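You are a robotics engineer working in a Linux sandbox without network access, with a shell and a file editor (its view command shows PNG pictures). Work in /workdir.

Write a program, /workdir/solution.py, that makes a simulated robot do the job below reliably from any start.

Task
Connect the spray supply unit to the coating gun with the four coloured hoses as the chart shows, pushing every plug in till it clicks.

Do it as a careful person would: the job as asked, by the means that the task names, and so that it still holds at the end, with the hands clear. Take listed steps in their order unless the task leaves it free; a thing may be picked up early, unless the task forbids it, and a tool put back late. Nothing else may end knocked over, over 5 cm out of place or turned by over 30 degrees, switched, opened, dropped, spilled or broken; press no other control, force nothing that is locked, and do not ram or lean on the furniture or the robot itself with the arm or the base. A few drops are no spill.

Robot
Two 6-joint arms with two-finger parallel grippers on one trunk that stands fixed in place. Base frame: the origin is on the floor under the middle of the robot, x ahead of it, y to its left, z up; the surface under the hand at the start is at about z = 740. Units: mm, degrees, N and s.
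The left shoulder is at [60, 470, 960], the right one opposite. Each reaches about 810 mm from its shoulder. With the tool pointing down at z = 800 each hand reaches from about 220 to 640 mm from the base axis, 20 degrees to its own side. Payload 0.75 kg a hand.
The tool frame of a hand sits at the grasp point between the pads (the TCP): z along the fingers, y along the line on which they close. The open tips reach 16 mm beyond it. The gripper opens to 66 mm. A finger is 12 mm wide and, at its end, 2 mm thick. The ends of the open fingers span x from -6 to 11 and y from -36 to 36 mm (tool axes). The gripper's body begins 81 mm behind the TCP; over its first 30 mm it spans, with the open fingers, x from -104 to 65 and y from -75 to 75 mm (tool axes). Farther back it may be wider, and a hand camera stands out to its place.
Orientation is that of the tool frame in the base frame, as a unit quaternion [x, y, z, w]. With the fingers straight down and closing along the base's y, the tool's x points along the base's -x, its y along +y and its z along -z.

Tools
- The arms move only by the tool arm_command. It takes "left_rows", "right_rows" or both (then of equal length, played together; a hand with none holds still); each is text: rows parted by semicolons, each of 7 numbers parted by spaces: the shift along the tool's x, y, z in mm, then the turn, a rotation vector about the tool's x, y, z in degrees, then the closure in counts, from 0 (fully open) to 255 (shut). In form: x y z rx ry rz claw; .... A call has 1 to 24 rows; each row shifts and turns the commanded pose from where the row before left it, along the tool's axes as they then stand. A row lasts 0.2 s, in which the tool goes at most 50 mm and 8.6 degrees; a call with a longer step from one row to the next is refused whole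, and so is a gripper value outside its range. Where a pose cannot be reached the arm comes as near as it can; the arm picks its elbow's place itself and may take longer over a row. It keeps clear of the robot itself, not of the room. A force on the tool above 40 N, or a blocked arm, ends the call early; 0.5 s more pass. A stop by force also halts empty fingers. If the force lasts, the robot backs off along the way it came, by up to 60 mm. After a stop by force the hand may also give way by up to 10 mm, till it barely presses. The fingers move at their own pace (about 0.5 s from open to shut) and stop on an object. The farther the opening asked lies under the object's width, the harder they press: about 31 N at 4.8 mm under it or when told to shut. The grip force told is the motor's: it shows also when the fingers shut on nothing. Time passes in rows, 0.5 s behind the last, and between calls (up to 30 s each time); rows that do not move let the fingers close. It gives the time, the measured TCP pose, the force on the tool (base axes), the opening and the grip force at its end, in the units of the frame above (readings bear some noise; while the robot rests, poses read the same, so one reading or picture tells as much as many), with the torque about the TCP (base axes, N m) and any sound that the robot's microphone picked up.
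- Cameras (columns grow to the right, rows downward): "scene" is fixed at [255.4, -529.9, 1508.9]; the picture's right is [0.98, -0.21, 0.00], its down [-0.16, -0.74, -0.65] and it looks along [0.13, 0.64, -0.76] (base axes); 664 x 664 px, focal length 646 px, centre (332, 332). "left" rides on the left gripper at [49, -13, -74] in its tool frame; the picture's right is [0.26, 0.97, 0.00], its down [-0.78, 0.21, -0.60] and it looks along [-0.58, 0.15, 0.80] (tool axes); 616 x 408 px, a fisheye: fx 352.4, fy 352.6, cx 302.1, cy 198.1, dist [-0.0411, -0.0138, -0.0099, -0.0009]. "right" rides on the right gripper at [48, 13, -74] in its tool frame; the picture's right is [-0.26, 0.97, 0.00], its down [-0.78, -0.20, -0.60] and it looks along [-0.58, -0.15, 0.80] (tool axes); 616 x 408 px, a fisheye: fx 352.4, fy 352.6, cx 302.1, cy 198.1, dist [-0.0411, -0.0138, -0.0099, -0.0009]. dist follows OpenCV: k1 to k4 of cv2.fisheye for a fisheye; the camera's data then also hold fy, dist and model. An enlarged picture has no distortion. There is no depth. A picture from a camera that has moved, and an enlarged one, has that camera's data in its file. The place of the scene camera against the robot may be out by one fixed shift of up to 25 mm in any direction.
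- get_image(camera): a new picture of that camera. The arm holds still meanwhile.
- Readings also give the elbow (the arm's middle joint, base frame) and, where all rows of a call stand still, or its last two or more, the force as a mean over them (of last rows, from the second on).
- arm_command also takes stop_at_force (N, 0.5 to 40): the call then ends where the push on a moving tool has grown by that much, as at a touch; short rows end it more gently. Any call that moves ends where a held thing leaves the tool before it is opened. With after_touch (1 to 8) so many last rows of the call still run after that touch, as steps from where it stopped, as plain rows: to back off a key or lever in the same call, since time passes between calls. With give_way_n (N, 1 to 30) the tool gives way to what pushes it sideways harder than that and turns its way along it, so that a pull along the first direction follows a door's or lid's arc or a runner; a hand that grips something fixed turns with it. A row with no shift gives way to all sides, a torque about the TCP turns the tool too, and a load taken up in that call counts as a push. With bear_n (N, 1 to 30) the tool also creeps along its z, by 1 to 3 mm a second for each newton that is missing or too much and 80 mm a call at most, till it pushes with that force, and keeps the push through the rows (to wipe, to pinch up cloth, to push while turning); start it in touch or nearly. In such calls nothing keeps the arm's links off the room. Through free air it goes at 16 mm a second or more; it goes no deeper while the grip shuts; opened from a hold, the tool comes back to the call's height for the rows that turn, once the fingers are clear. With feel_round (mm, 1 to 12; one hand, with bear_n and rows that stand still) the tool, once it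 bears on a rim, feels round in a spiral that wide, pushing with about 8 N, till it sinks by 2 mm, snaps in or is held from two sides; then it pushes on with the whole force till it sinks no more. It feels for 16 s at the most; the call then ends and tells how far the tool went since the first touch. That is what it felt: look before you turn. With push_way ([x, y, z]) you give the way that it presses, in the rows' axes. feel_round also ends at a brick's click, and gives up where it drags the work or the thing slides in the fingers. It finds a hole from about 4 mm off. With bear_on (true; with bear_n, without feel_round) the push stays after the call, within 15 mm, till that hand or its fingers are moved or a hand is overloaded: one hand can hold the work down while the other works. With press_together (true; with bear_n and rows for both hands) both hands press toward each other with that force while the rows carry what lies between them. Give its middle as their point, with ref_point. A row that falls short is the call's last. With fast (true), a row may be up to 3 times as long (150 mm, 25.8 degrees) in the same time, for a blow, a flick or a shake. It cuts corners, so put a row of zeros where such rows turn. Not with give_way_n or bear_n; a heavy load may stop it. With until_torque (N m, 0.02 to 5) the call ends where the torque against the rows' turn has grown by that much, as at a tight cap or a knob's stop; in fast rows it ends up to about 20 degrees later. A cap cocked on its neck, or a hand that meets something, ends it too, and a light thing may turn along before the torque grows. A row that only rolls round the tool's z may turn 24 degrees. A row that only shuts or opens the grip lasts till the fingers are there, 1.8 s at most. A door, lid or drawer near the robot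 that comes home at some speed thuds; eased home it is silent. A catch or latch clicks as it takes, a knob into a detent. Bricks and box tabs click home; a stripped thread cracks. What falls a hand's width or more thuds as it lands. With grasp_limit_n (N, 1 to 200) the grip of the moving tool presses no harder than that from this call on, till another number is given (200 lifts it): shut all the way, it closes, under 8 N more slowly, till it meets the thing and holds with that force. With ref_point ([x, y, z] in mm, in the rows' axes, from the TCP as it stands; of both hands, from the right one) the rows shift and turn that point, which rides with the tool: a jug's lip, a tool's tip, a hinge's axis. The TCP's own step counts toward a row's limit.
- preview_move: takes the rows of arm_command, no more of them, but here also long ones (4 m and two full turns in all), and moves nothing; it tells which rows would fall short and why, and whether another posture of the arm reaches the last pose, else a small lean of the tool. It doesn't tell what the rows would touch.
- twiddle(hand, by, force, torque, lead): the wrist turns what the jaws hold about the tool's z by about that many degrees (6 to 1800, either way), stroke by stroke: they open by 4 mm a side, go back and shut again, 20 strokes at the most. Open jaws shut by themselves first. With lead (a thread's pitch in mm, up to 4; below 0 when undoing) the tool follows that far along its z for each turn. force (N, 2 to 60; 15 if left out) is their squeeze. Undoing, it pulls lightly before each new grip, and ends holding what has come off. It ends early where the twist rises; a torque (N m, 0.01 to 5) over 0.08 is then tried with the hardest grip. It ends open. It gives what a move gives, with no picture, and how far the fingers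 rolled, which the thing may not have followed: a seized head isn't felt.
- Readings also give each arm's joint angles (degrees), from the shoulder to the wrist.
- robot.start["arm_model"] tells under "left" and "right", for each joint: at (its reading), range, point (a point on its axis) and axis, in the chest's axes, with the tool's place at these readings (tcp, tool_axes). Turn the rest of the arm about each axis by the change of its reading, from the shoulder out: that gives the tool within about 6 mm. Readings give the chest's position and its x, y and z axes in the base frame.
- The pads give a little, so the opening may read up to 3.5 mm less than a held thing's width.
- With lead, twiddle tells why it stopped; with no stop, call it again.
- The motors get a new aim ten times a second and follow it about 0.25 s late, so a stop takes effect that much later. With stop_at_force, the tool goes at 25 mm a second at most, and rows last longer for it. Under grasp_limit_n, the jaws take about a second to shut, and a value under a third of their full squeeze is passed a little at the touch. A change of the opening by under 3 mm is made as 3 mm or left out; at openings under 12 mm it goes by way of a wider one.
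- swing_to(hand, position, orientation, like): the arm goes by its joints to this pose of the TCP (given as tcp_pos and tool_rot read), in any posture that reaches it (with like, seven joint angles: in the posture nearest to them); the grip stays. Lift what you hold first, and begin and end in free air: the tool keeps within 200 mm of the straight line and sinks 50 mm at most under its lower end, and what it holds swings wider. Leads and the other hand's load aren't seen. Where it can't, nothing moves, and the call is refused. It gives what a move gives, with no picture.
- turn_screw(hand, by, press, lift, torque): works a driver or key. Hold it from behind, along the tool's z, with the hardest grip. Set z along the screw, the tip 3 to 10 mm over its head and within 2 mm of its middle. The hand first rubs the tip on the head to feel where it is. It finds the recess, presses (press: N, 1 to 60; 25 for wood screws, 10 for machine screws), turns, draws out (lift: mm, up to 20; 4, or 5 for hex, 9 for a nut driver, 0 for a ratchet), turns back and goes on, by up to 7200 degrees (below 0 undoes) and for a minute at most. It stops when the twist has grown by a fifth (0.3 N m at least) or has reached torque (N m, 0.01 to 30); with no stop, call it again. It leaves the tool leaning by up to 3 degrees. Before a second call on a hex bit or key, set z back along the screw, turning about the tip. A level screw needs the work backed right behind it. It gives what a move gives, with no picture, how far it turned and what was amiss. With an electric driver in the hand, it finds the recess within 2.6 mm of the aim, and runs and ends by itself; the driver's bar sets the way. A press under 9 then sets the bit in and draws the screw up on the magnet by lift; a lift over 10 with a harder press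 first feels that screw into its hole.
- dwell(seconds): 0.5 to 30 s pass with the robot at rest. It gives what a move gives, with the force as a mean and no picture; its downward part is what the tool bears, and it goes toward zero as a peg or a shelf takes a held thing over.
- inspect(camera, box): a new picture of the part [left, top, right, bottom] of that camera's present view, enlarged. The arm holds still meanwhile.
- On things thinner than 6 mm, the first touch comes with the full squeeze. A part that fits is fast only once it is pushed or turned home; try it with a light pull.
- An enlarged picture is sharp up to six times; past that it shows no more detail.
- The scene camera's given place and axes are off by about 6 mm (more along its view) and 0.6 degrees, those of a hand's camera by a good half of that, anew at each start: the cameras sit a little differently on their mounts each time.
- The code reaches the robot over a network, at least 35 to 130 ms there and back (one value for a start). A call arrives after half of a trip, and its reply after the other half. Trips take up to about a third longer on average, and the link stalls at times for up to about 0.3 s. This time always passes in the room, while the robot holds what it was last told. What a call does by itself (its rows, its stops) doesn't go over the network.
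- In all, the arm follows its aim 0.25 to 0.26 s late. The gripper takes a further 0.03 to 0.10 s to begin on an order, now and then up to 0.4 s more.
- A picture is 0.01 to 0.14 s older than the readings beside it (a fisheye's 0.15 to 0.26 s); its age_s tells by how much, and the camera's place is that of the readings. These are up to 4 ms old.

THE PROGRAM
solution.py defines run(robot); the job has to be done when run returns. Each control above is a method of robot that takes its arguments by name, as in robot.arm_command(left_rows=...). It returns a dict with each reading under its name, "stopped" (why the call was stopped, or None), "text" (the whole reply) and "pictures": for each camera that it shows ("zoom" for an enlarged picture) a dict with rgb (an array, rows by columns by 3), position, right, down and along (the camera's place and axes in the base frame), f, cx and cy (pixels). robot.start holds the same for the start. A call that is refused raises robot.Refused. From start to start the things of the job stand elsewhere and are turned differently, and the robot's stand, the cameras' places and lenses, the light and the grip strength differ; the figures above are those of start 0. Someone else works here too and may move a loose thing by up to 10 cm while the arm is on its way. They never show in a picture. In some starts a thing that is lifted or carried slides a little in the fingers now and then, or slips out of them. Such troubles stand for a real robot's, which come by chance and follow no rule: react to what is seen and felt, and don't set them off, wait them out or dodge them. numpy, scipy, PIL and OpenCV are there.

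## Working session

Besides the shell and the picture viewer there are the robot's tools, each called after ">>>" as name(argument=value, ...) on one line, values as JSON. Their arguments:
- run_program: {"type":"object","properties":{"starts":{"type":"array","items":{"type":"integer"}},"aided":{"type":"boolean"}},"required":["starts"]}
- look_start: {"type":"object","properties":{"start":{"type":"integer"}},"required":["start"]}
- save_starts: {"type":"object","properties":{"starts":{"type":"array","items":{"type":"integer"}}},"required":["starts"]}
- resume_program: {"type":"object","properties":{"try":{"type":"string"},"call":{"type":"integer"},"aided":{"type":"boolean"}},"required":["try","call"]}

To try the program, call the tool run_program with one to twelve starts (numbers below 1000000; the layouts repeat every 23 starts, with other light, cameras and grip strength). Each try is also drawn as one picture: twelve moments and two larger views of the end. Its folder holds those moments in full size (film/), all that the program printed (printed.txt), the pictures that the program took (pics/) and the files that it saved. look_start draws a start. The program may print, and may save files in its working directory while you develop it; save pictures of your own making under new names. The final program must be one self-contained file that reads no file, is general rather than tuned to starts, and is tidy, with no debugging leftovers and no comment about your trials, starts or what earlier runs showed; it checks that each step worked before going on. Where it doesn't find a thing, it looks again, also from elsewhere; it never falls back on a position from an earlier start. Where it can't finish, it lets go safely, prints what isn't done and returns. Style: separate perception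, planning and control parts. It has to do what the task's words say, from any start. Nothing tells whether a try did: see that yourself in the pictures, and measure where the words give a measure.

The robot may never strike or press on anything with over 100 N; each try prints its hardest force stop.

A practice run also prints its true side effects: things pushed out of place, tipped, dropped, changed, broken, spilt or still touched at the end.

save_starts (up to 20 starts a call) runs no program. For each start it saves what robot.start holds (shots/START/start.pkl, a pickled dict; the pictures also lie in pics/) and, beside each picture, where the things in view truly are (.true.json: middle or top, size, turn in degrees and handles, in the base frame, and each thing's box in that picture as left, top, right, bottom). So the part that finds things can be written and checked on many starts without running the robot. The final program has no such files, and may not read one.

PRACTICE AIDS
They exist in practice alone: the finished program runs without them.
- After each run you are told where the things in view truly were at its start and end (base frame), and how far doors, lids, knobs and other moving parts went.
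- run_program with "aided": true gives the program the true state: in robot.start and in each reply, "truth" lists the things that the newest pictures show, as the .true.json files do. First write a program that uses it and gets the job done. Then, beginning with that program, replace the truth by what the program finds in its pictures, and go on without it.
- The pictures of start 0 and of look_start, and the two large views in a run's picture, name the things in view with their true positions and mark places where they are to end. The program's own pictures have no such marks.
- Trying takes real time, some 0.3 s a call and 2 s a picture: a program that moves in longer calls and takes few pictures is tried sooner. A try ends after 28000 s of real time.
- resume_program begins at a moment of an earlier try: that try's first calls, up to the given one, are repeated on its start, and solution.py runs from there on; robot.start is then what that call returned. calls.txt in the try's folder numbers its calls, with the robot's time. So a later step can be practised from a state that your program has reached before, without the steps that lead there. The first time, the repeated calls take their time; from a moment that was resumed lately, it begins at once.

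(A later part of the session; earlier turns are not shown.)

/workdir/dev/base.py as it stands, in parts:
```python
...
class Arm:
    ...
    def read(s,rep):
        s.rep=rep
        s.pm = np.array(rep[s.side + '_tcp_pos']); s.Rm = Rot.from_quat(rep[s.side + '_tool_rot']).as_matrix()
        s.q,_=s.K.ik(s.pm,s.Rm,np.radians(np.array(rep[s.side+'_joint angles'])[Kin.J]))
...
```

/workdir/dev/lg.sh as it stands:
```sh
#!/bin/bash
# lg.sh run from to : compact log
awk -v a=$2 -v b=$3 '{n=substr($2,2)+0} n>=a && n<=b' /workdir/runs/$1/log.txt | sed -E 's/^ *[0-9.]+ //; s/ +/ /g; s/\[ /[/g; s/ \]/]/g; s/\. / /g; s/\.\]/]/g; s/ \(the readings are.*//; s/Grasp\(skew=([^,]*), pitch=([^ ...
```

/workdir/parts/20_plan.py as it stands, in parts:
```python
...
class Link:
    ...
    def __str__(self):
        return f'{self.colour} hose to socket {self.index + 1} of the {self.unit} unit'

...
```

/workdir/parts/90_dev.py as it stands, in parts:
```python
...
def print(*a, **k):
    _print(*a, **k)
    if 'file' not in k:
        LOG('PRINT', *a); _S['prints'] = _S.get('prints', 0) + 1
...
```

```bash
cd /workdir && for s in 46 49 53 65; do echo == $s; grep -E "CONNECT|PRINT|plan |heard|spot" runs/027_start$s/log.txt | sed -E 's/^ *[0-9.]+ //; s/ +/ /g; s/Grasp\(skew=([^,]*), pitch=([^,]*), roll=([^,]*), along=([^,]*), opening=([^)]*)\)/G(\1,\2,\3,\4,\5)/; s/ hose to socket / /; s/of the //' | cut -c1-120 | grep -v "snap" | head -32; done
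```

```text
== 46
#37 CONNECT yellow 1 gun unit 1
#38 plan left G(0,38,0,-3,28) cost 2.5 True 0
#38 PRINT yellow 1 gun unit: the plug cannot be seen from close by
#38 CONNECT yellow 1 gun unit 2
#38 plan right G(0,38,0,-3,28) cost 3.2 True 0
#43 plan right G(0,30,0,-7,28) cost 3.5 True 23
#43 spot (array([ 340.8, -167.7, 748.5]), np.float64(-89.99999999999999))
#88 PRINT yellow 1 gun unit: the plug has moved too far in the fingers
#88 CONNECT white 4 supply unit 1
#88 plan left G(0,22,0,-3,28) cost 0.0 True 0
#89 ['heard: thud, thud'] stopped in row 6 (right hand): the held thing left the tool; the commanded pose is now the mea
#89 PRINT white 4 supply unit: the right arm was stopped: stopped in row 6 (right hand): the held thing left the tool; t
#89 CONNECT white 4 supply unit 2
#89 plan left G(0,22,0,-3,28) cost 0.0 True 0
#94 plan left G(0,30,0,-3,28) cost 0.0 True 0
#94 spot (array([403.5, 414.1, 748.5]), np.float64(89.99999999999999))
#114 CONNECT white 2 gun unit 1
#116 plan right G(10,38,0,-3,28) cost 2.8 True 0
#121 plan right G(0,38,0,-7,28) cost 2.2 True 169
#121 spot (array([ 355.8, -134.3, 748.5]), np.float64(-55.0))
#144 CONNECT red 4 gun unit 1
#145 plan right G(0,22,0,-3,28) cost 0.0 True 0
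#150 plan right G(0,22,0,-3,28) cost 0.1 True 144
#150 spot (array([ 370.8, -123.5, 748.5]), np.float64(-89.99999999999999))
#166 CONNECT red 3 supply unit 1
#171 plan left G(-10,38,0,-3,28) cost 2.2 True 0
#175 plan left G(-10,30,0,-3,28) cost 1.7 True 20
#175 spot (array([388.5, 325.9, 748.5]), np.float64(65.36166723890304))
#191 CONNECT blue 3 gun unit 1
#191 plan right G(0,22,0,-3,28) cost 0.4 True 0
#196 plan right G(0,22,0,-3,28) cost 0.4 True 0
#196 spot (array([ 400.8, -199. , 748.5]), np.float64(-89.99999999999999))
== 49
#39 CONNECT white 4 supply unit 1
#40 plan left G(0,22,0,-3,28) cost 0.0 True 0
#44 plan left G(0,30,0,-3,28) cost 0.3 True 77
#44 spot (array([371.2, 303.7, 748.5]), np.float64(89.99999999999999))
#60 CONNECT white 2 gun unit 1
#65 plan right G(0,30,0,-3,28) cost 1.4 True 0
#69 plan right G(0,30,0,-3,28) cost 1.4 True 434
#69 spot (array([ 345.4, -166. , 748.5]), np.float64(-89.99999999999999))
#104 CONNECT blue 3 gun unit 1
#105 plan right G(0,22,0,-3,28) cost 0.4 True 0
#109 plan right G(0,30,0,-3,28) cost 0.6 True 23
#109 spot (array([ 375.4, -239.1, 748.5]), np.float64(-73.9609768417333))
#138 CONNECT red 3 supply unit 1
#138 plan left G(0,22,0,-3,28) cost 0.0 True 0
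#143 plan left G(0,22,0,-3,28) cost 0.0 True 132
#143 spot (array([356.2, 349.5, 748.5]), np.float64(89.99999999999999))
#159 CONNECT red 4 gun unit 1
#163 plan right G(20,22,10,-3,28) cost 6.3 True 0
#167 plan right G(10,15,10,-7,28) cost 4.3 True 0
#167 spot (array([ 435.4, -169.6, 748.5]), np.float64(-55.0))
#185 CONNECT blue 1 supply unit 1
#189 plan left G(0,22,0,-3,28) cost 0.0 True 0
#193 plan left G(0,22,0,-3,28) cost 0.0 True 3
#193 spot (array([356.2, 377.4, 748.5]), np.float64(69.88165386259075))
#209 CONNECT yellow 2 supply unit 1
#210 plan left G(0,22,0,-3,28) cost 0.0 True 0
#212 PRINT yellow 2 supply unit: the plug is no longer where it was seen
#212 CONNECT yellow 2 supply unit 2
#247 PRINT yellow 2 supply unit: the plug was not found
#247 CONNECT yellow 2 supply unit 3
#283 PRINT yellow 2 supply unit: the plug was not found
#283 CONNECT yellow 1 gun unit 1
== 53
#35 CONNECT yellow 1 gun unit 1
#35 plan right G(0,22,0,-3,28) cost 1.8 True 0
#40 plan right G(0,22,0,-3,28) cost 1.6 True 206
#40 spot (array([ 357.7, -151.5, 748.5]), np.float64(-87.17304078681282))
#57 CONNECT white 4 supply unit 1
#57 plan left G(0,22,0,-3,28) cost 0.0 True 0
#62 plan left G(0,30,0,-3,28) cost 0.3 True 86
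#62 spot (array([329.2, 303. , 748.5]), np.float64(89.99999999999999))
#78 CONNECT white 2 gun unit 1
#82 plan right G(0,22,0,-3,28) cost 0.0 True 0
#86 plan right G(0,22,0,-3,28) cost 0.0 True 0
#86 spot (array([ 357.7, -277.6, 748.5]), np.float64(-70.3558133298016))
#103 CONNECT yellow 2 supply unit 1
#130 PRINT yellow 2 supply unit: there is no way to take the plug
#130 CONNECT yellow 2 supply unit 2
#154 PRINT yellow 2 supply unit: there is no way to take the plug
#154 CONNECT blue 1 supply unit 1
#155 plan left G(0,22,0,-3,28) cost 0.0 True 0
#159 plan left G(0,22,0,-3,28) cost 0.0 True 0
#159 spot (array([344.2, 327.3, 748.5]), np.float64(89.99999999999999))
#175 CONNECT yellow 2 supply unit 3
#176 plan left G(0,15,38,-31,15) cost 9.1 False 0
#204 PRINT yellow 2 supply unit: there is no way to take the plug
#204 CONNECT blue 3 gun unit 1
#208 plan right G(0,22,10,-3,28) cost 2.6 True 0
#212 plan right G(20,22,0,-3,28) cost 2.5 True 0
#212 spot (array([ 357.7, -139.7, 748.5]), np.float64(-62.17240285129941))
#228 CONNECT yellow 2 supply unit 4
#228 plan left G(0,0,38,-31,15) cost 8.5 False 0
#257 PRINT yellow 2 supply unit: there is no way to take the plug
#257 CONNECT red 3 supply unit 1
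#258 plan left G(0,-15,0,0,26) cost 0.8 False 0
== 65
#43 CONNECT yellow 1 gun unit 1
#44 plan left G(0,30,0,-3,28) cost 1.5 True 0
#48 plan left G(0,30,0,-3,28) cost 1.8 True 443
#48 spot (array([355.1, -45.4, 748.5]), np.float64(-87.62833136302882))
#92 PRINT yellow 1 gun unit: the plug did not click in
#92 CONNECT yellow 1 gun unit 2
#93 ['heard: thud, thud, thud'] None
#136 PRINT yellow 1 gun unit: the plug was not found
#136 CONNECT white 4 supply unit 1
#137 plan left G(0,15,-10,-7,28) cost 2.4 True 0
#141 plan left G(0,22,-10,-3,28) cost 2.8 True 146
#141 spot (array([311.6, 337.5, 748.5]), np.float64(78.25798060615162))
#171 CONNECT white 2 gun unit 1
#177 plan right G(0,22,0,-3,28) cost 0.2 True 0
#181 plan right G(0,22,0,-3,28) cost 0.2 True 10
#181 spot (array([ 340.1, -227.5, 748.5]), np.float64(-65.89971908373201))
#202 CONNECT red 3 supply unit 1
#202 plan left G(-20,22,-18,-7,28) cost 17.8 True 0
#207 plan left G(0,22,-10,-3,28) cost 2.7 True 25
#207 spot (array([356.6, 249.5, 748.5]), np.float64(82.08172778381993))
#226 CONNECT yellow 2 supply unit 1
#227 plan left G(0,15,10,-7,28) cost 3.4 True 0
#229 PRINT yellow 2 supply unit: the plug is no longer where it was seen
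#229 CONNECT yellow 2 supply unit 2
#264 PRINT yellow 2 supply unit: the plug was not found
#264 CONNECT blue 1 supply unit 1
#264 plan left G(0,22,0,-3,28) cost 0.0 True 0
#267 PRINT blue 1 supply unit: the plug is no longer where it was seen
#267 CONNECT blue 1 supply unit 2
```

```bash
cd /workdir && W=210 dev/lg.sh 027_start46 43 89 | grep -v -E "found v"
```

```text
#43 plan right G(0,30,0,-7,28) cost 3.5 True 23
#43 spot (array([340.8, -167.7, 748.5]), np.float64(-89.99999999999999))
#44 r move [291.6 -141.1 794] [-90.5 30 0] err [-0.2 3.4 0.5] [-0 -0.9 0.3] F [1.6 5.4 5.1] open 28.0
#45 fit_plug v45 yellow [290.3 -166.8 750] head -90.5 tilt 0.1 moved [-1 0.9 -2.3] inhand [-2.7 -2.1 53.2] pitch 30.0 sup 0.81 match 0.68 TRUE [296.0, -169.0, 747.0] yaw 269.0 tilt 90 ERR [-5.7 2.2 3]
#46 r move [290.5 -149.1 776.1] [-90.5 30 -0] err [-1 -0 0.3] [0 0.2 -0.3] F [1.5 6.2 4] open 28.0
#47 r move [290.4 -158.1 760.5] [-90.5 30 -0] err [0.9 -0 0.2] [0.2 -0.1 -0.1] F [2.1 4.4 4.5] open 28.0
#48 r grip 0 16.0
#49 r move [292 -131.5 808] [-90.8 30 0.3] err [-0.2 0.4 -3.5] [-0.7 0.1 -0.3] F [-1.1 -2.5 -8.8] open 16.0
#50 fit_plug v50 yellow [292.8 -140.2 793.5] head -90.1 tilt 1.0 moved [0.4 -0.1 -0.5] inhand [-2 0.4 13.9] pitch 29.6 sup 0.87 match 0.36 TRUE [298.0, -142.0, 792.0] yaw 270.0 tilt 91 ERR [-5.2 1.8 1.5]
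#51 r move [436 66.9 798.8] [0.2 31.4 35] err [-0.3 -4.7 -5.8] [-0.7 0.2 -0.4] F [-7.7 -15.3 8.6] open 15.2
#52 fit_plug v52 yellow [445.3 69.1 784.3] head -3.3 tilt 5.2 moved [0.3 -0 -0.2] inhand [-2.3 0.3 14.2] pitch 25.3 sup 0.72 match 0.88 TRUE [451.0, 70.0, 782.0] yaw -1.0 tilt 95 ERR [-5.7 -0.9 2.3]
#52 fit_ring v52 [499.4 67.8 792.5] guess [500.8 68.4 792.5] sup 0.72
#53 r move [452.1 60.9 801.4] [0.9 27.5 34.6] err [-1 1.2 -0.6] [0 0.1 0.2] F [-11.8 -19.6 4.6] open 15.2
#54 fit_plug v54 yellow [459.6 69.6 791.6] head 0.1 tilt 1.8 moved [-0.2 -0.1 0.1] inhand [-2.1 0.3 14] pitch 25.5 sup 0.78 match 0.70 TRUE [466.0, 71.0, 790.0] yaw 1.0 tilt 92 ERR [-6.4 -1.4 1.6]
#54 PUSH socket [498.5 67.6 791.6] sup 0.68 vs bench [-2.3 -0.8 1.1] roll 34 grip [-7.9 -0.3 11.7] [-0.2 25.5 0.1]
#55 r move [464.4 60.8 800.5] [1.1 27.7 34.5] err [-0.3 -0.8 0] [0.1 0.2 -0.1] F [-13.6 -19.7 5.8] open 15.2
#56 r move [472.9 60.8 800.5] [1.1 27.7 34.5] err [-2.3 1.1 -1.6] [-0 0.4 0] F [-19.1 -23.5 5] open 14.0
#57 [] stopped in row 4 (right hand): force at 40 N
#57 r push 17 off [-6 1 -1.9] [-0.2 0.5 -0] dq [3 -0 2 -1 3 5] F [10.1 13.5 0.3] [] stopped in row 4 (right hand): force at 40 N
#58 [] stopped in row 4 (right hand): force at 40 N
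#58 r push 20 off [-6.1 1 -2.1] [0 0.7 0] dq [2 -0 2 10 2 -4] F [2.4 2.8 -0.5] [] stopped in row 4 (right hand): force at 40 N
#59 r push 20 off [-5 1.4 -2.6] [-0.2 -1.4 -0.2] dq [3 2 -4 4 7 2] F [2.4 5.2 -1.3] [] 
#60 [] stopped in row 3 (right hand): force at 40 N
#60 r push 20 off [-4.6 1.2 -4] [-0.4 -0.5 1.8] dq [6 4 1 -32 -5 32] F [10.5 14.8 -0.2] [] stopped in row 3 (right hand): force at 40 N
#61 [] stopped in row 4 (right hand): force at 40 N
#61 r push 20 off [-4.9 2 -2.3] [0.1 0.5 -1.8] dq [1 2 0 11 -1 -9] F [-0.6 1.3 -0.3] [] stopped in row 4 (right hand): force at 40 N
#62 [] stopped in row 4 (right hand): force at 40 N
#62 r push 20 off [-4.1 2.1 -2.4] [0.1 2 -0.1] dq [4 3 -0 -10 -4 13] F [10.6 15.3 0.8] [] stopped in row 4 (right hand): force at 40 N
#63 r push 24 off [-4 2.3 -3.1] [-0.4 0.2 -0.1] dq [4 6 -8 -8 7 11] F [8.8 15 -4.1] [] 
#64 r push -2 off [-25.4 5.6 -1.8] [-0.4 -0.1 0] dq [4 2 -5 -9 3 8] F [-4.8 -5.4 -1.9] [] 
#65 r move [451.4 60.8 800.5] [1.1 27.7 34.5] err [1.8 2.7 4.1] [-0.2 -0.5 0.1] F [13.6 21.3 -9.8] open 13.8
#66 fit_plug v66 yellow [463.3 70.5 795.7] head -0.1 tilt -2.0 moved [1.6 -0.3 -0] inhand [-3.6 -0 14.6] pitch 29.1 sup 0.44 match 0.66 TRUE [466.0, 73.0, 793.0] yaw -7.0 tilt 103 ERR [-2.7 -2.5 2.7]
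#66 PUSH socket [498.7 67.5 792.4] sup 0.65 vs bench [-2.1 -1 1.9] roll 34 grip [-10.2 -0.1 11] [2.4 29.1 -1.4]
#67 r move [462.4 61.1 800.6] [4.2 33.1 32.9] err [-0.3 4 7.5] [0.9 -0.5 0.4] F [-2.6 -5.7 6.6] open 13.8
#68 r move [470.9 61.1 800.6] [4.2 33.1 32.9] err [1 -1.5 0.8] [-0 0 -0.1] F [-10.1 -15.5 6.2] open 13.8
#69 r push 17 off [-4.9 -0.7 -0.6] [0 -0.3 -0] dq [3 -4 11 -24 -6 24] F [6 13.7 -3.7] [] 
#70 [] stopped in row 5 (right hand): force at 40 N
#70 r push 20 off [-4.4 -0.2 -1.7] [-0.4 0.4 -0.1] dq [2 0 1 2 5 1] F [1.1 1.3 -1.5] [] stopped in row 5 (right hand): force at 40 N
#71 r push 20 off [-2.4 -3.3 -9.8] [-0.4 -1.4 0.3] dq [-4 6 3 17 -6 -19] F [10 19.1 -11.2] [] 
#72 [] stopped in row 4 (right hand): force at 40 N
#72 r push 20 off [-1.1 -2.1 -7] [-0.5 0.6 1.8] dq [-1 8 -5 6 3 -5] F [3 4.1 -1.2] [] stopped in row 4 (right hand): force at 40 N
#73 r push 20 off [-0.3 -2 -8.1] [-0 0.2 -2.4] dq [-3 8 0 -11 -5 13] F [9.9 15.1 -7] [] 
#74 [] stopped in row 4 (right hand): force at 40 N
#74 r push 20 off [0.1 -2.1 -7.7] [-0.5 2.6 -0.8] dq [-1 11 -7 -5 5 10] F [7.8 12.1 0] [] stopped in row 4 (right hand): force at 40 N
#75 r push 24 off [1.4 -3.4 -10.9] [-0.5 0.4 -0.1] dq [-5 13 -6 8 -2 -10] F [11.9 20.2 -8.7] [] 
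#76 r push -2 off [-17.9 -3.1 -10.5] [-0.3 0.2 0.3] dq [-1 -0 1 2 -6 -6] F [5.6 10.2 -4.1] [] 
#78 r relax [452.4 57.4 800.5] [2.6 8.2 -4.2]
#78 r move [449.4 61.1 800.6] [4.2 33.1 32.9] err [3 -3.7 -0.1] [-0 0.1 0.8] F [2.6 8.2 -4.2] open 13.8
#79 fit_plug v79 yellow [462.7 64.1 792.2] head 1.9 tilt -0.6 moved [-0.2 -0.4 0] inhand [-3.5 -0.3 14.3] pitch 31.8 sup 0.34 match 0.58 TRUE [462.0, 66.0, 790.0] yaw -16.0 tilt 127 ERR [0.7 -1.9 2.2]
#80 r move [450.8 57.4 800.5] [4.9 32.9 32.9] err [-0.5 -1.8 0.1] [0 0.1 0.3] F [10.5 20.5 -11.3] open 13.8
#82 r move [340.8 -142 788.5] [-90 30 0] err [2.1 -2.1 0.7] [0.4 -0.4 0.3] F [-0.2 2.8 5.9] open 13.8
#83 r move [340.8 -157 762.5] [-90 30 0] err [2.1 3.1 6.1] [0.7 -0.7 0.4] F [2.5 9.1 8.9] open 13.8
#84 r move [340.8 -157 762.5] [-90 30 0] err [2 1.6 3.5] [0.5 -0.4 0.3] F [1.5 5.2 9.7] open 13.8
#85 r move [340.8 -157 762.5] [-90 30 0] err [1.9 0.7 2.5] [0.2 -0.4 0.2] F [-9.2 -12.6 12.1] open 13.8
#86 r move [340.8 -157 762.5] [-90 30 0] err [1.6 0.3 2.1] [-0.1 -0.2 0.1] F [-8.4 -11.2 14.6] open 13.8
#87 r grip 28 28.0
#88 r move [340.6 -123.3 819.3] [-90.2 30.5 -0.4] err [-1.5 -1.9 -2.3] [-0.5 0.2 -0.4] F [-2.1 -3.1 -8.8] open 28.8
#88 PRINT yellow hose to socket 1 of the gun unit: the plug has moved too far in the fingers
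#88 CONNECT white hose to socket 4 of the supply unit 1
#88 plan left G(0,22,0,-3,28) cost 0.0 True 0
#89 ['heard: thud, thud'] stopped in row 6 (right hand): the held thing left the tool; the commanded pose is now the measured one
#89 PRINT white hose to socket 4 of the supply unit: the right arm was stopped: stopped in row 6 (right hand): the held thing left the tool; the commanded pose is now the measured one
#89 CONNECT white hose to socket 4 of the supply unit 2
#89 plan left G(0,22,0,-3,28) cost 0.0 True 0
```

```bash
cd /workdir && W=210 dev/lg.sh 027_start65 48 93 | grep -v -E "found v"
```

```text
#48 plan left G(0,30,0,-3,28) cost 1.8 True 443
#48 spot (array([355.1, -45.4, 748.5]), np.float64(-87.62833136302882))
#49 l move [258.2 -102.7 795.4] [-87.6 30 0] err [0.3 1.7 -0.9] [0.2 0 0.4] F [-6.5 18.4 5.4] open 28.1
#50 fit_plug v50 yellow [259.1 -125.2 752.5] head -87.4 tilt 0.1 moved [-0 0.2 -1.2] inhand [0.3 -1.7 47.7] pitch 29.8 sup 0.81 match 0.94 TRUE [256.0, -128.0, 747.0] yaw -88.0 tilt 90 ERR [3.1 2.8 5.5]
#51 l move [258.5 -111.5 778.7] [-87.4 30 0] err [-0.2 -0.8 -0.1] [0.1 0 0.2] F [-6.1 18.7 6.1] open 28.1
#52 l move [258.9 -120.5 763.1] [-87.4 30 0] err [0.2 0.4 -0.6] [0.1 0.3 0.2] F [-7.9 18.4 5.2] open 28.1
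#53 l grip 0 15.9
#54 l move [257.6 -93.3 810.1] [-87 30 -0.3] err [-2.4 -1.9 -10.6] [0.5 0.1 -0.2] F [7.6 -20.2 -8.8] open 15.9
#55 fit_plug v55 yellow [256.8 -100.3 789.2] head -86.2 tilt -0.1 moved [0.1 -0.3 0.7] inhand [0.6 0 11] pitch 29.6 sup 0.89 match 0.64 TRUE [254.0, -103.0, 785.0] yaw -86.0 tilt 90 ERR [2.8 2.7 4.2]
#56 l move [409.1 18.2 799.8] [-1.2 31.7 -5] err [-2.6 1 0.5] [-0.1 0.5 0.3] F [-9 15.8 4.6] open 15.3
#57 fit_plug v57 yellow [411.8 18 790.4] head -0.4 tilt 4.7 moved [-0.2 -0.1 0.1] inhand [0.7 -0.1 10.9] pitch 26.6 sup 0.86 match 0.79 TRUE [412.0, 15.0, 787.0] yaw 0.0 tilt 95 ERR [-0.2 3 3.4]
#57 fit_ring v57 [455.2 22.3 793] guess [470.1 23.2 787.5] sup 0.71
#58 l move [411.8 23.4 802.4] [-0.1 28.6 -5.6] err [-0.7 -0.6 -3.5] [-0.1 0.5 -0.3] F [-2.8 2.6 -9.7] open 15.3
#59 fit_plug v59 yellow [415.8 21.8 788.8] head -0.3 tilt 1.6 moved [0 -0 -0] inhand [0.7 -0.1 10.9] pitch 26.6 sup 0.85 match 0.83 TRUE [416.0, 18.0, 786.0] yaw 0.0 tilt 92 ERR [-0.2 3.8 2.8]
#59 PUSH socket [455.3 22.5 793.1] sup 0.68 vs bench [-14.8 0.2 2.6] roll -6 grip [-4.3 0.1 10] [0 26.6 -0]
#60 l move [424.9 23.5 802.6] [-0.2 28.6 -5.6] err [0.3 -0.6 -0.4] [-0.2 0.2 0.1] F [-10.7 17.9 2.2] open 15.3
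#61 l move [433.4 23.5 802.6] [-0.2 28.6 -5.6] err [-3.9 -2.3 -0.4] [-0 0.6 0.1] F [-17 21.3 4.7] open 15.3
#62 l push 6 off [-10.1 -2.8 -0.5] [-0.2 0.6 0.6] dq [5 1 -3 7 7 5] F [-5.4 3.2 0] [] 
#63 l push -2 off [-31.2 -0.6 -4.4] [0.2 0.9 0.5] dq [-1 2 4 1 -2 -1] F [-1.2 3.6 -2.9] [] 
#64 l move [411.9 23.5 802.6] [-0.2 28.6 -5.6] err [0.1 2.7 -2.4] [0.3 0.2 0.3] F [10.9 -19.8 -5.7] open 15.1
#65 fit_plug v65 yellow [416.6 25.2 790.2] head 1.1 tilt 2.6 moved [-0 0.1 0.1] inhand [0.6 0 10.8] pitch 25.8 sup 0.87 match 0.69 TRUE [417.0, 22.0, 787.0] yaw 1.0 tilt 93 ERR [-0.4 3.2 3.2]
#65 PUSH socket [455.5 22.7 792.9] sup 0.65 vs bench [-14.7 0.4 2.4] roll -6 grip [-4.1 -0.1 10] [-0.7 25.8 0.3]
#66 l move [425.2 23.6 802.3] [-0.9 27.8 -5.2] err [1.5 -0.3 0.2] [-0.3 -0.2 0.1] F [-12.4 17.4 2.7] open 15.1
#67 l move [433.7 23.6 802.3] [-0.9 27.8 -5.2] err [-2.7 0.1 -2.7] [0.1 0.4 0.4] F [-18.3 22.7 4.5] open 13.8
#68 [] stopped in row 3 (left hand): force at 40 N
#68 l push 17 off [-6.2 -0.6 -2.4] [0.1 0.5 0.7] dq [4 2 -1 3 6 7] F [6 -9.7 2.4] [] stopped in row 3 (left hand): force at 40 N
#69 [] stopped in row 5 (left hand): force at 40 N
#69 l push 20 off [-5.8 -0.7 -2.4] [-0.1 0.6 0.6] dq [3 2 0 4 3 6] F [0.3 -2.2 1.1] [] stopped in row 5 (left hand): force at 40 N
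#70 l push 20 off [-5.6 -0.8 -4.1] [0.1 -1.6 0.6] dq [3 4 -1 2 4 7] F [5 -14.1 -1.1] [] 
#71 [] stopped in row 3 (left hand): force at 40 N
#71 l push 20 off [-5.5 -1.3 -3.2] [-0.1 0.1 2.2] dq [3 1 4 -2 -3 8] F [5.9 -13.2 2.4] [] stopped in row 3 (left hand): force at 40 N
#72 l push 20 off [-3.9 -0.6 -5.7] [-0.1 0.3 -1.7] dq [2 6 -1 -0 -3 8] F [6.1 -15.9 -2.5] [] 
#73 [] stopped in row 3 (left hand): force at 40 N
#73 l push 20 off [-3.7 -0.6 -5.2] [-0.2 2.1 -0.5] dq [1 3 7 -1 -12 1] F [7.3 -14.3 3.5] [] stopped in row 3 (left hand): force at 40 N
#74 l push 24 off [-3.7 -0.6 -5.3] [-0 0.2 0.3] dq [2 6 -0 -2 -2 7] F [8.8 -18.6 -4.5] [] 
#75 l push -2 off [-23.3 -1.4 -3] [-0.2 -0.6 -0.5] dq [1 -4 6 -10 -8 2] F [3.5 -7.8 -1.8] [] 
#76 l move [412.2 23.6 802.3] [-0.9 27.8 -5.2] err [-0 -0.8 2.6] [-0.3 -0.7 -0.6] F [10.9 -17.8 -9.2] open 13.8
#77 fit_plug v77 yellow [419.9 21.7 797.7] head -0.7 tilt -10.1 moved [2.9 0.1 2.6] inhand [-3.2 -0 9.9] pitch 38.6 sup 0.41 match 0.77 TRUE [415.0, 18.0, 793.0] yaw 7.0 tilt 106 ERR [4.9 3.7 4.7]
#77 PUSH socket [455.2 22.9 793.5] sup 0.66 vs bench [-14.9 0.6 3] roll -6 grip [-8.7 0.2 5.8] [-1.9 38.6 1.5]
#78 l move [420.6 23.6 798.5] [-2 40.8 -4] err [2 -2.1 5.1] [-0.8 -0.8 -0.7] F [2.2 -1.8 3.7] open 13.8
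#79 l move [429.1 23.6 798.5] [-2 40.8 -4] err [0.6 -0.4 0.8] [-0.2 -0.2 -0.6] F [-8.6 14.3 3.6] open 13.8
#80 [] stopped in row 3 (left hand): force at 40 N
#80 l push 17 off [-3.2 -1.2 1.7] [-0.8 0.3 0.4] dq [0 -3 1 6 -2 4] F [2.5 -5.3 -0.6] [] stopped in row 3 (left hand): force at 40 N
#81 [] stopped in row 3 (left hand): force at 40 N
#81 l push 20 off [-2.2 -2.1 -0] [-0.5 0.7 0.8] dq [-0 3 -10 16 4 -6] F [5.2 -11.3 -1.3] [] stopped in row 3 (left hand): force at 40 N
#82 l push 20 off [-1 -1.8 -1] [-0.4 -1.8 0.4] dq [-1 3 -7 7 1 -2] F [7.5 -13.9 -5.3] [] 
#83 [] stopped in row 4 (left hand): force at 40 N
#83 l push 20 off [-0.5 -2.7 -0.7] [-0.7 0.6 2.5] dq [-2 4 -9 13 -0 -5] F [2.8 -6.3 -0.6] [] stopped in row 4 (left hand): force at 40 N
#84 l push 20 off [1.2 -0.6 -5.4] [0.1 0.3 -1.8] dq [-3 11 -11 4 -1 -5] F [10.4 -16.5 -7.8] [] 
#85 l push -2 off [-18.5 -0.5 -5.1] [0.1 0.1 -2.1] dq [-0 -1 1 -3 -1 0] F [-1.4 1.2 -1.3] [] 
#86 l move [417 23.1 793.5] [-4.1 40.6 -3.9] err [0.2 -0.1 0.2] [-0.1 0 -0] F [-1.7 1 -0.8] open 13.8
#87 l move [354.2 -23.7 788.5] [-87.6 30 0] err [-0.9 -0.5 1.1] [-0.1 0.4 -0.2] F [-10 14.5 4.9] open 13.8
#88 l move [354.9 -38.7 762.5] [-87.6 30 0] err [2.3 -1.8 4.2] [-0.5 -0.5 -0.4] F [-10.3 17.2 9.7] open 13.8
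#89 l move [354.9 -38.7 762.5] [-87.6 30 0] err [1.8 -1.9 3.3] [-0.4 -0.4 0.2] F [1.7 -0.4 7.5] open 13.8
#90 l move [354.9 -38.7 762.5] [-87.6 30 0] err [0.7 -1.2 2.5] [-0.2 -0.1 -0.1] F [-7.8 9.5 9] open 13.8
#91 l grip 28 27.9
#92 l move [353.3 -3.9 822] [-87.8 29.8 -0.2] err [0.1 0.6 -4.4] [-0.2 0.1 0.3] F [10.7 -15.6 -7.9] open 27.8
#92 PRINT yellow hose to socket 1 of the gun unit: the plug did not click in
#92 CONNECT yellow hose to socket 1 of the gun unit 2
#93 ['heard: thud, thud, thud'] None
#93 l move [270 500 990] [0 -0 0] err [-2.2 1 -5.1] [-1.2 0.9 -0.4] F [-8.2 -2.4 -7.4] open 27.8
```

```bash
cd /workdir/dev && cat > push2.py <<'E'
import sys,re,numpy as np
num=lambda s:[float(x) for x in re.findall(r'-?\d+\.?\d*',s)]
rows=[]
for r in sys.argv[1:]:
    L=open(r+'/log.txt').read().split('\n')
    for i,l in enumerate(L):
        if 'PUSH socket' not in l: continue
        fp=[x for x in L[max(0,i-4):i] if 'fit_plug' in x][-1]
        tr=re.search(r'ERR (\[.*?\])',fp); ty=re.search(r'head (\S+) tilt (\S+).*yaw (\S+) tilt (\S+)',fp)
        so=num(re.search(r'socket (\[.*?\])',l)[1]); roll=num(re.search(r'roll (\S+)',l)[1])[0]
        mv=[];ps=[];snap=False
        for x in L[i+1:i+30]:
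            if 'snap' in x: snap=True
            if ' move ' in x:
                if len(mv)<2: mv.append(x)
                else: break
            if ' push ' in x:
                if 'push -' in x: break
                ps.append(x)
            if ' grip ' in x and 'PUSH' not in x: break
        if len(mv)<2: continue
        e=[num(re.search(r'err (\[.*?\])',x)[1]) for x in mv]; op=[num(x.split('open')[1])[0] for x in mv]
        F=np.hypot(*num(re.search(r'F (\[.*?\])',mv[0])[1])[:2])
        off=num(re.search(r'off (\[.*?\])',ps[0])[1]) if ps else [0,0,0]
        da=[((float(ty[3])-float(ty[1])+90)%180-90),float(ty[4])-90-float(ty[2])] if ty else [0,0]
        rows.append((not snap,len(ps),'%s %s %s%4.0f,%4.0f r%3.0f F%2.0f e15 %4.1f %4.1f %4.1f e6 %4.1f %4.1f %4.1f op %.1f %.1f off %4.1f %4.1f %4.1f da %3.0f %3.0f n%d %s'%(r.split('start')[1],l.split()[1],mv[0].split()[2],so[0],so[1],roll,F,*e[0],*e[1],*op,*off,*da,len(ps),'ok' if snap else 'FAIL')))
rows.sort(key=lambda t:t[:2])
import collections; print(collections.Counter(t[:2] for t in rows))
one=[t for t in rows if t[:2]==(False,1)]
for t in one[::max(1,len(one)//14)]+[t for t in rows if t[:2]!=(False,1)]: print(t[2])
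E
python3 push2.py ../runs/027_*
```

```text
Counter({(False, 1): 52, (False, 2): 21, (True, 7): 6, (False, 3): 4, (True, 1): 4, (False, 6): 2, (True, 5): 2, (False, 4): 1, (False, 7): 1, (True, 8): 1})
46 #109 l 500, 175 r -0 F16 e15 -0.4 -0.4 -0.6 e6 -2.1 -0.4 -0.1 op 15.8 15.8 off -0.2 -0.5  0.1 da   0  -0 n1 ok
46 #207 r 499, -24 r 15 F22 e15 -2.2  0.5 -0.4 e6 -3.4  0.1 -0.5 op 15.8 15.8 off -1.3 -0.0 -0.2 da   0   0 n1 ok
47 #103 r 499, -70 r  5 F20 e15 -1.0 -2.1 -0.7 e6 -3.0  0.0 -0.8 op 15.1 15.1 off -0.5 -0.0  0.7 da   1  -1 n1 ok
47 #193 r 499,-116 r  0 F18 e15 -0.6 -0.6  0.6 e6 -2.9 -0.7 -0.8 op 16.0 15.8 off -1.3 -0.3 -0.5 da   0   0 n1 ok
48 #168 l 451, 172 r  0 F15 e15 -0.9 -1.6  0.3 e6 -2.8 -0.3 -0.7 op 14.0 14.0 off -0.1 -0.2  0.3 da   2  -0 n1 ok
49 #55 l 498, 174 r -0 F14 e15 -0.3 -0.4 -0.8 e6 -2.9 -0.6 -1.0 op 15.9 15.9 off -0.6 -0.2 -0.8 da  -0  -0 n1 ok
49 #204 l 498, 312 r -0 F13 e15 -0.2  0.0 -0.7 e6 -1.5  0.3 -0.9 op 13.8 13.8 off -0.2  0.0 -0.5 da   2  -0 n1 ok
50 #93 l 503, 280 r  0 F15 e15 -0.3 -0.3 -0.7 e6 -2.4  0.4 -0.7 op 15.9 15.9 off -0.3  0.6  0.1 da   0   0 n1 ok
50 #238 l 501, 372 r  0 F18 e15 -1.0 -1.0 -0.2 e6 -2.7 -0.4 -1.3 op 14.1 14.1 off -0.1 -0.3 -0.1 da  -2  -0 n1 ok
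53 #73 l 456, 130 r -0 F13 e15 -0.5 -0.1 -1.1 e6 -3.1 -0.5 -1.1 op 15.8 15.8 off -1.0 -0.0 -0.7 da   0   1 n1 ok
55 #53 l 464, 220 r  0 F12 e15  2.9  0.1 -0.9 e6 -2.5  0.2 -0.7 op 13.9 13.9 off  0.8  0.2  2.1 da   0   1 n1 ok
55 #178 l 464, 267 r -4 F10 e15 -1.1 -0.1  0.3 e6 -3.3 -0.0 -0.2 op 15.8 15.8 off -1.1 -0.7  1.1 da  -0   0 n1 ok
58 #57 l 548, 266 r -0 F14 e15 -0.9 -1.0 -0.1 e6 -2.2  0.3 -1.3 op 15.7 15.7 off -0.2  0.1 -0.9 da  -0   0 n1 ok
58 #160 l 548, 221 r  0 F17 e15 -0.8 -0.2 -0.6 e6 -2.1  0.1 -1.2 op 15.7 15.7 off  0.1 -0.1 -0.6 da   4   0 n1 ok
61 #78 r 501, -73 r  5 F20 e15 -0.3 -0.2 -0.4 e6 -3.2 -0.2 -0.8 op 13.9 13.9 off -1.3  0.0 -0.5 da   1  -1 n1 ok
61 #151 r 501,-165 r  5 F 5 e15 -1.8 -1.4 -1.1 e6 -2.5  0.4 -0.6 op 15.5 15.5 off  1.0  0.0  0.9 da   0  -1 n1 ok
61 #340 r 500, -27 r 10 F20 e15  0.2  1.4  1.3 e6 -2.4  0.5 -0.2 op 13.9 13.9 off -0.4  0.5  0.5 da   2  -1 n1 ok
68 #248 l 505, 314 r  0 F13 e15 -0.1 -0.1 -0.9 e6 -2.0 -0.5 -0.9 op 14.0 14.0 off -0.2 -0.6 -0.4 da  -1   0 n1 ok
46 #138 r 499,  22 r 21 F20 e15 -0.2 -0.8 -2.2 e6 -3.2 -0.1 -1.2 op 14.0 14.0 off -4.9 -0.4 -1.0 da   2   0 n2 ok
47 #57 r 498, -25 r 15 F21 e15  0.1 -0.4 -0.6 e6 -3.5  0.6 -0.5 op 15.8 15.8 off -7.8  0.3 -0.4 da   0   0 n2 ok
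47 #221 l 505, 214 r  0 F16 e15 -1.0 -0.5 -0.4 e6 -3.5 -0.4 -0.4 op 15.3 14.1 off -6.8 -0.6 -0.6 da   1  -2 n2 ok
47 #263 l 505, 122 r  0 F19 e15 -0.6 -1.2  0.3 e6 -3.4 -0.4 -0.5 op 13.9 13.9 off -5.9 -0.1 -0.9 da  -1   0 n2 ok
49 #98 r 503,  17 r 25 F25 e15  1.5 -0.6  1.5 e6 -3.0  0.8 -0.9 op 13.8 13.8 off -2.5  0.4 -0.6 da   3  -0 n2 ok
49 #132 r 502, -27 r 10 F26 e15  0.0  0.4 -0.9 e6 -3.0  1.5 -0.0 op 13.8 13.8 off -9.3  1.8  0.0 da  -4  -3 n2 ok
50 #138 r 507, -16 r 20 F22 e15 -0.2  0.5 -1.0 e6 -4.2  0.3 -1.3 op 14.1 14.1 off -7.2  0.3 -1.4 da   2   0 n2 ok
50 #204 r 507,  31 r 20 F29 e15  0.0 -0.3 -0.9 e6 -4.0  0.2 -0.8 op 14.1 14.1 off -8.2  0.0 -0.6 da  -0  -0 n2 ok
53 #51 r 455,  18 r 20 F23 e15  0.5  1.0 -0.6 e6 -4.2  0.8 -1.1 op 15.8 15.8 off -7.2  0.3 -1.2 da   0   0 n2 ok
53 #97 r 455, -28 r  5 F23 e15  0.1 -0.6  0.2 e6 -3.3  0.3 -1.4 op 14.8 14.0 off -4.7  0.5 -1.2 da   1   0 n2 ok
55 #135 l 465, 128 r -0 F16 e15 -1.0  1.9 -0.9 e6 -2.4  0.8 -1.7 op 15.2 15.2 off -3.9 -0.0 -0.5 da  -1  -0 n2 ok
58 #193 l 548, -24 r-20 F25 e15 -0.3 -0.0  4.0 e6 -2.2  0.0 -1.0 op 13.6 13.6 off -2.2  0.2 -1.1 da  -7   0 n2 ok
61 #53 l 503,  79 r  1 F15 e15 -1.0  1.8 -0.6 e6 -2.7 -0.2 -0.3 op 15.8 15.8 off -4.4 -0.4 -0.5 da  -0  -0 n2 ok
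61 #300 l 503, 217 r -0 F14 e15 -0.4 -1.5 -2.7 e6 -2.9 -0.2 -1.7 op 14.9 13.9 off -4.5 -0.5 -1.9 da   1   0 n2 ok
65 #165 l 454, 130 r  0 F17 e15 -1.7  0.2 -0.3 e6 -1.3 -0.3 -0.2 op 13.8 13.8 off -3.3  0.3 -1.5 da   3   6 n2 ok
65 #196 r 468, -23 r 10 F20 e15 -0.1  0.0 -0.3 e6 -3.8  0.6 -0.5 op 15.6 15.6 off -7.2  0.2 -0.6 da   0  -1 n2 ok
65 #220 l 454, 176 r  0 F14 e15  0.0  0.1 -1.2 e6 -2.5 -0.7 -2.5 op 15.4 13.8 off -4.6 -0.9 -1.4 da  -0   0 n2 ok
68 #56 l 506,  69 r  1 F19 e15 -1.5  0.6 -0.5 e6 -3.6 -0.8 -0.8 op 16.0 16.0 off -7.4 -0.9 -0.5 da  -0   0 n2 ok
68 #78 l 505,  23 r-10 F20 e15 -0.1 -0.9 -1.0 e6 -3.7 -1.1 -0.9 op 16.0 16.0 off -6.6 -0.5 -0.9 da  -1   0 n2 ok
68 #124 r 502, -68 r  5 F20 e15 -0.5  0.1 -0.5 e6 -3.7  0.3 -0.8 op 16.0 16.0 off -5.7  0.2 -0.5 da   3   0 n2 ok
68 #223 r 502, -22 r 15 F21 e15 -0.7 -1.1 -1.3 e6 -4.0  0.0 -0.5 op 16.0 16.0 off -6.9  0.0 -0.3 da   0  -0 n2 ok
48 #54 l 451, -26 r-15 F19 e15 -0.8  0.0 -0.8 e6 -4.0 -0.9 -0.9 op 15.9 15.9 off -7.1 -0.9 -0.9 da  -0   0 n3 ok
48 #102 r 463,  20 r 14 F24 e15 -0.1 -0.3 -2.4 e6 -3.2  0.6 -2.0 op 15.9 15.9 off -5.4  0.8 -1.7 da   0   0 n3 ok
48 #221 r 463, -71 r -0 F17 e15  0.4  1.3  0.9 e6 -3.1  0.8 -2.3 op 15.6 15.4 off -5.0  0.1 -2.1 da   0  -0 n3 ok
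51 #53 l 454, 121 r -1 F13 e15 -9.0  8.5 -1.5 e6 -3.8  3.5  2.9 op 15.7 15.7 off -9.0  1.7  0.9 da  -0   0 n3 ok
58 #136 r 554,  23 r 30 F22 e15  1.2 -0.1 -0.1 e6 -3.5  0.5 -0.9 op 13.6 13.6 off -8.0  0.8 -0.9 da   9   0 n4 ok
55 #83 r 454,  20 r 20 F22 e15  0.3 -0.0  0.6 e6 -3.5  0.7 -1.4 op 15.8 13.9 off -7.8  0.8 -1.3 da  33   0 n6 ok
68 #197 l 506, 268 r -5 F13 e15 -3.1 -1.4 -1.9 e6 -2.4 -1.1 -2.0 op 15.2 15.2 off -4.9 -1.1 -1.6 da  -0   1 n6 ok
51 #79 r 459,  28 r 20 F23 e15 -0.1  0.3 -0.1 e6 -4.7  0.7 -1.0 op 15.7 15.7 off -7.1  1.0 -1.3 da   1   0 n7 ok
49 #92 r 503,  18 r 25 F25 e15  2.5 -1.0  4.7 e6 -3.5  3.1  0.8 op 13.8 13.8 off -10.2  4.0  0.7 da  18   0 n1 FAIL
50 #232 l 501, 372 r  0 F19 e15 -2.7 -5.9 -0.3 e6 -3.5 -2.6 -2.8 op 14.1 14.1 off -9.9 -2.6 -3.3 da  -1   0 n1 FAIL
58 #130 r 555,  23 r 30 F20 e15 -1.4  0.7 -1.3 e6 -4.7  1.2 -2.2 op 14.0 14.0 off -11.1  2.9 -3.6 da   2   0 n1 FAIL
65 #59 l 455,  22 r -6 F21 e15  0.3 -0.6 -0.4 e6 -3.9 -2.3 -0.4 op 15.3 15.3 off -10.1 -2.8 -0.5 da   0   0 n1 FAIL
65 #77 l 455,  23 r -6 F 3 e15  2.0 -2.1  5.1 e6  0.6 -0.4  0.8 op 13.8 13.8 off -3.2 -1.2  1.7 da   8  26 n5 FAIL
65 #155 l 454, 130 r  0 F17 e15 -0.8  2.0 -1.0 e6 -1.9 -0.1 -2.1 op 15.4 13.9 off -4.0 -1.0 -1.9 da  -0   0 n5 FAIL
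46 #54 r 498,  68 r 34 F24 e15 -0.3 -0.8  0.0 e6 -2.3  1.1 -1.6 op 15.2 14.0 off -6.0  1.0 -1.9 da   1   0 n7 FAIL
46 #66 r 499,  68 r 34 F 6 e15 -0.3  4.0  7.5 e6  1.0 -1.5  0.8 op 13.8 13.8 off -4.9 -0.7 -0.6 da  -7  15 n7 FAIL
49 #80 r 503,  18 r 25 F16 e15  0.3 -0.4 -0.5 e6 -2.7  0.9 -2.0 op 15.0 14.1 off -6.3  1.7 -2.9 da   2   0 n7 FAIL
49 #120 r 502, -27 r 10 F23 e15 -1.0 -0.3 -0.3 e6 -2.8 -0.2 -1.9 op 15.0 14.1 off -5.3  0.6 -1.8 da  -0  -0 n7 FAIL
58 #181 l 548, -25 r-20 F24 e15 -0.4  1.2 -0.5 e6 -3.3 -0.2 -2.1 op 15.4 15.4 off -5.0 -0.8 -2.1 da  -1   0 n7 FAIL
65 #65 l 456,  23 r -6 F21 e15  1.5 -0.3  0.2 e6 -2.7  0.1 -2.7 op 15.1 13.8 off -6.2 -0.6 -2.4 da  -0   0 n7 FAIL
61 #220 l 503, 217 r  0 F18 e15 -2.0 -1.5 -2.4 e6 -4.1 -3.3 -2.4 op 13.9 13.9 off -9.6 -3.9 -2.6 da  -0  -1 n8 FAIL
```

```bash
cd /workdir/dev && cat ends.py; ls ../runs/027_start46/film | head -20; for s in 46 65 49 53; do echo == $s; python3 ends.py yellow 027_start$s | cut -c1-1500; done
```

```text
import sys,pickle,glob,numpy as np
from lay import LAY
# true x of every plug against the face, as the pictures of a run went by
for run in sys.argv[2:]:
    s=int(run.split('start')[1]); X,Y=LAY[s%23]; last={}
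    ev={}
    for l in open(f'/workdir/runs/{run}/log.txt'):
        if 'CONNECT' in l or 'PRINT' in l or ("heard: snap" in l): ev.setdefault(int(l.split('#')[1].split()[0]),[]).append(l.split(None,2)[2].strip().replace('hose to socket ','').replace(' of the','')[:50])
    out=[]
    for n in range(600):
        try: t=pickle.load(open(f'/workdir/runs/{run}/v{n:03d}.pkl','rb'))[0].get('_truth') or []
        except FileNotFoundError: t=[]
        for o in t:
            if o['name'].startswith(sys.argv[1]+' spray'):
                c=np.array(o['centre'])-[X,Y,740]
                if np.abs(c-last.get(0,1e9)).max()>8: out.append(f"#{n} mid {c.astype(int).tolist()}"); last[0]=c
        out+=['\n'+e for e in ev.get(n,[])]
    print(run,' '.join(out))
00_0s.png
01_25s.png
02_51s.png
03_78s.png
04_105s.png
05_134s.png
06_158s.png
07_200s.png
08_255s.png
09_316s.png
10_371s.png
11_450s.png
== 46
027_start46 #3 mid [-207, -262, 4] 
CONNECT yellow 1 gun unit 1 
PRINT yellow 1 gun unit: the plug cannot be seen f 
CONNECT yellow 1 gun unit 2 #50 mid [-207, -239, 15] #52 mid [-215, -139, 12] #54 mid [-204, -139, 16] #66 mid [-208, -127, 12] #79 mid [-234, -217, -54] 
PRINT yellow 1 gun unit: the plug has moved too fa 
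CONNECT white 4 supply unit 1 
PRINT white 4 supply unit: the right arm was stopp 
CONNECT white 4 supply unit 2 #92 mid [-264, -573, -722] 
['heard: snap'] stopped in row 3 (left hand): the  
CONNECT white 2 gun unit 1 
['heard: snap'] None 
CONNECT red 4 gun unit 1 
['heard: snap'] stopped in row 3 (right hand): the 
CONNECT red 3 supply unit 1 
['heard: snap'] None 
CONNECT blue 3 gun unit 1 
['heard: snap'] stopped in row 3 (right hand): the 
CONNECT blue 1 supply unit 1 
['heard: snap'] stopped in row 4 (left hand): the  
CONNECT yellow 2 supply unit 1 
PRINT yellow 2 supply unit: the plug is no longer  
CONNECT yellow 2 supply unit 2 
PRINT yellow 2 supply unit: the plug was not found 
CONNECT yellow 2 supply unit 3
== 65
027_start65 #3 mid [-210, -172, 4] 
CONNECT yellow 1 gun unit 1 #55 mid [-212, -150, 14] #57 mid [-190, -117, 13] 
PRINT yellow 1 gun unit: the plug did not click in 
CONNECT yellow 1 gun unit 2 #95 mid [-173, -283, -712] 
PRINT yellow 1 gun unit: the plug was not found 
CONNECT white 4 supply unit 1 
['heard: snap'] stopped in row 3 (left hand): the  
CONNECT white 2 gun unit 1 
['heard: snap'] stopped in row 3 (right hand): the 
CONNECT red 3 supply unit 1 
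['heard: snap'] None 
CONNECT yellow 2 supply unit 1 
PRINT yellow 2 supply unit: the plug is no longer  
CONNECT yellow 2 supply unit 2 
PRINT yellow 2 supply unit: the plug was not found 
CONNECT blue 1 supply unit 1 
PRINT blue 1 supply unit: the plug is no longer wh 
CONNECT blue 1 supply unit 2
== 49
027_start49 #3 mid [-155, -342, 6] 
CONNECT white 4 supply unit 1 
['heard: snap'] stopped in row 4 (left hand): the  
CONNECT white 2 gun unit 1 #78 mid [-202, -324, 5] 
['heard: snap'] stopped in row 5 (right hand): the 
CONNECT blue 3 gun unit 1 #116 mid [-200, -315, 5] 
['heard: snap'] stopped in row 4 (right hand): the 
CONNECT red 3 supply unit 1 
['heard: snap'] stopped in row 4 (left hand): the  
CONNECT red 4 gun unit 1 
['heard: snap'] stopped in row 3 (right hand): the 
CONNECT blue 1 supply unit 1 #200 mid [-197, -325, 6] #202 mid [-214, -315, -27] 
['heard: snap'] stopped in row 4 (left hand): the  
CONNECT yellow 2 supply unit 1 
PRINT yellow 2 supply unit: the plug is no longer  
CONNECT yellow 2 supply unit 2 
PRINT yellow 2 supply unit: the plug was not found 
CONNECT yellow 2 supply unit 3 
PRINT yellow 2 supply unit: the plug was not found 
CONNECT yellow 1 gun unit 1 
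PRINT yellow 1 gun unit: the plug is no longer whe 
CONNECT yellow 1 gun unit 2 #302 mid [-223, -286, -28] #304 mid [-230, -243, -39] 
PRINT yellow 1 gun unit: the socket was not seen 
CONNECT yellow 1 gun unit 3
== 53
027_start53 #3 mid [-210, -255, 4] 
CONNECT yellow 1 gun unit 1 #47 mid [-210, -240, 17] #49 mid [-224, -144, 10] #51 mid [-213, -145, 14] 
['heard: snap'] stopped in row 3 (right hand): the 
CONNECT white 4 supply unit 1 #60 mid [-193, -147, 16] #71 mid [-196, -157, 16] 
['heard: snap'] None 
CONNECT white 2 gun unit 1 
['heard: snap'] stopped in row 4 (right hand): the 
CONNECT yellow 2 supply unit 1 
PRINT yellow 2 supply unit: there is no way to tak 
CONNECT yellow 2 supply unit 2 
PRINT yellow 2 supply unit: there is no way to tak 
CONNECT blue 1 supply unit 1 
['heard: snap'] stopped in row 4 (left hand): the  
CONNECT yellow 2 supply unit 3 
PRINT yellow 2 supply unit: there is no way to tak 
CONNECT blue 3 gun unit 1 
['heard: snap'] stopped in row 3 (right hand): the 
CONNECT yellow 2 supply unit 4 
PRINT yellow 2 supply unit: there is no way to tak 
CONNECT red 3 supply unit 1 
PRINT red 3 supply unit: the plug is no longer whe 
CONNECT red 3 supply unit 2
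```

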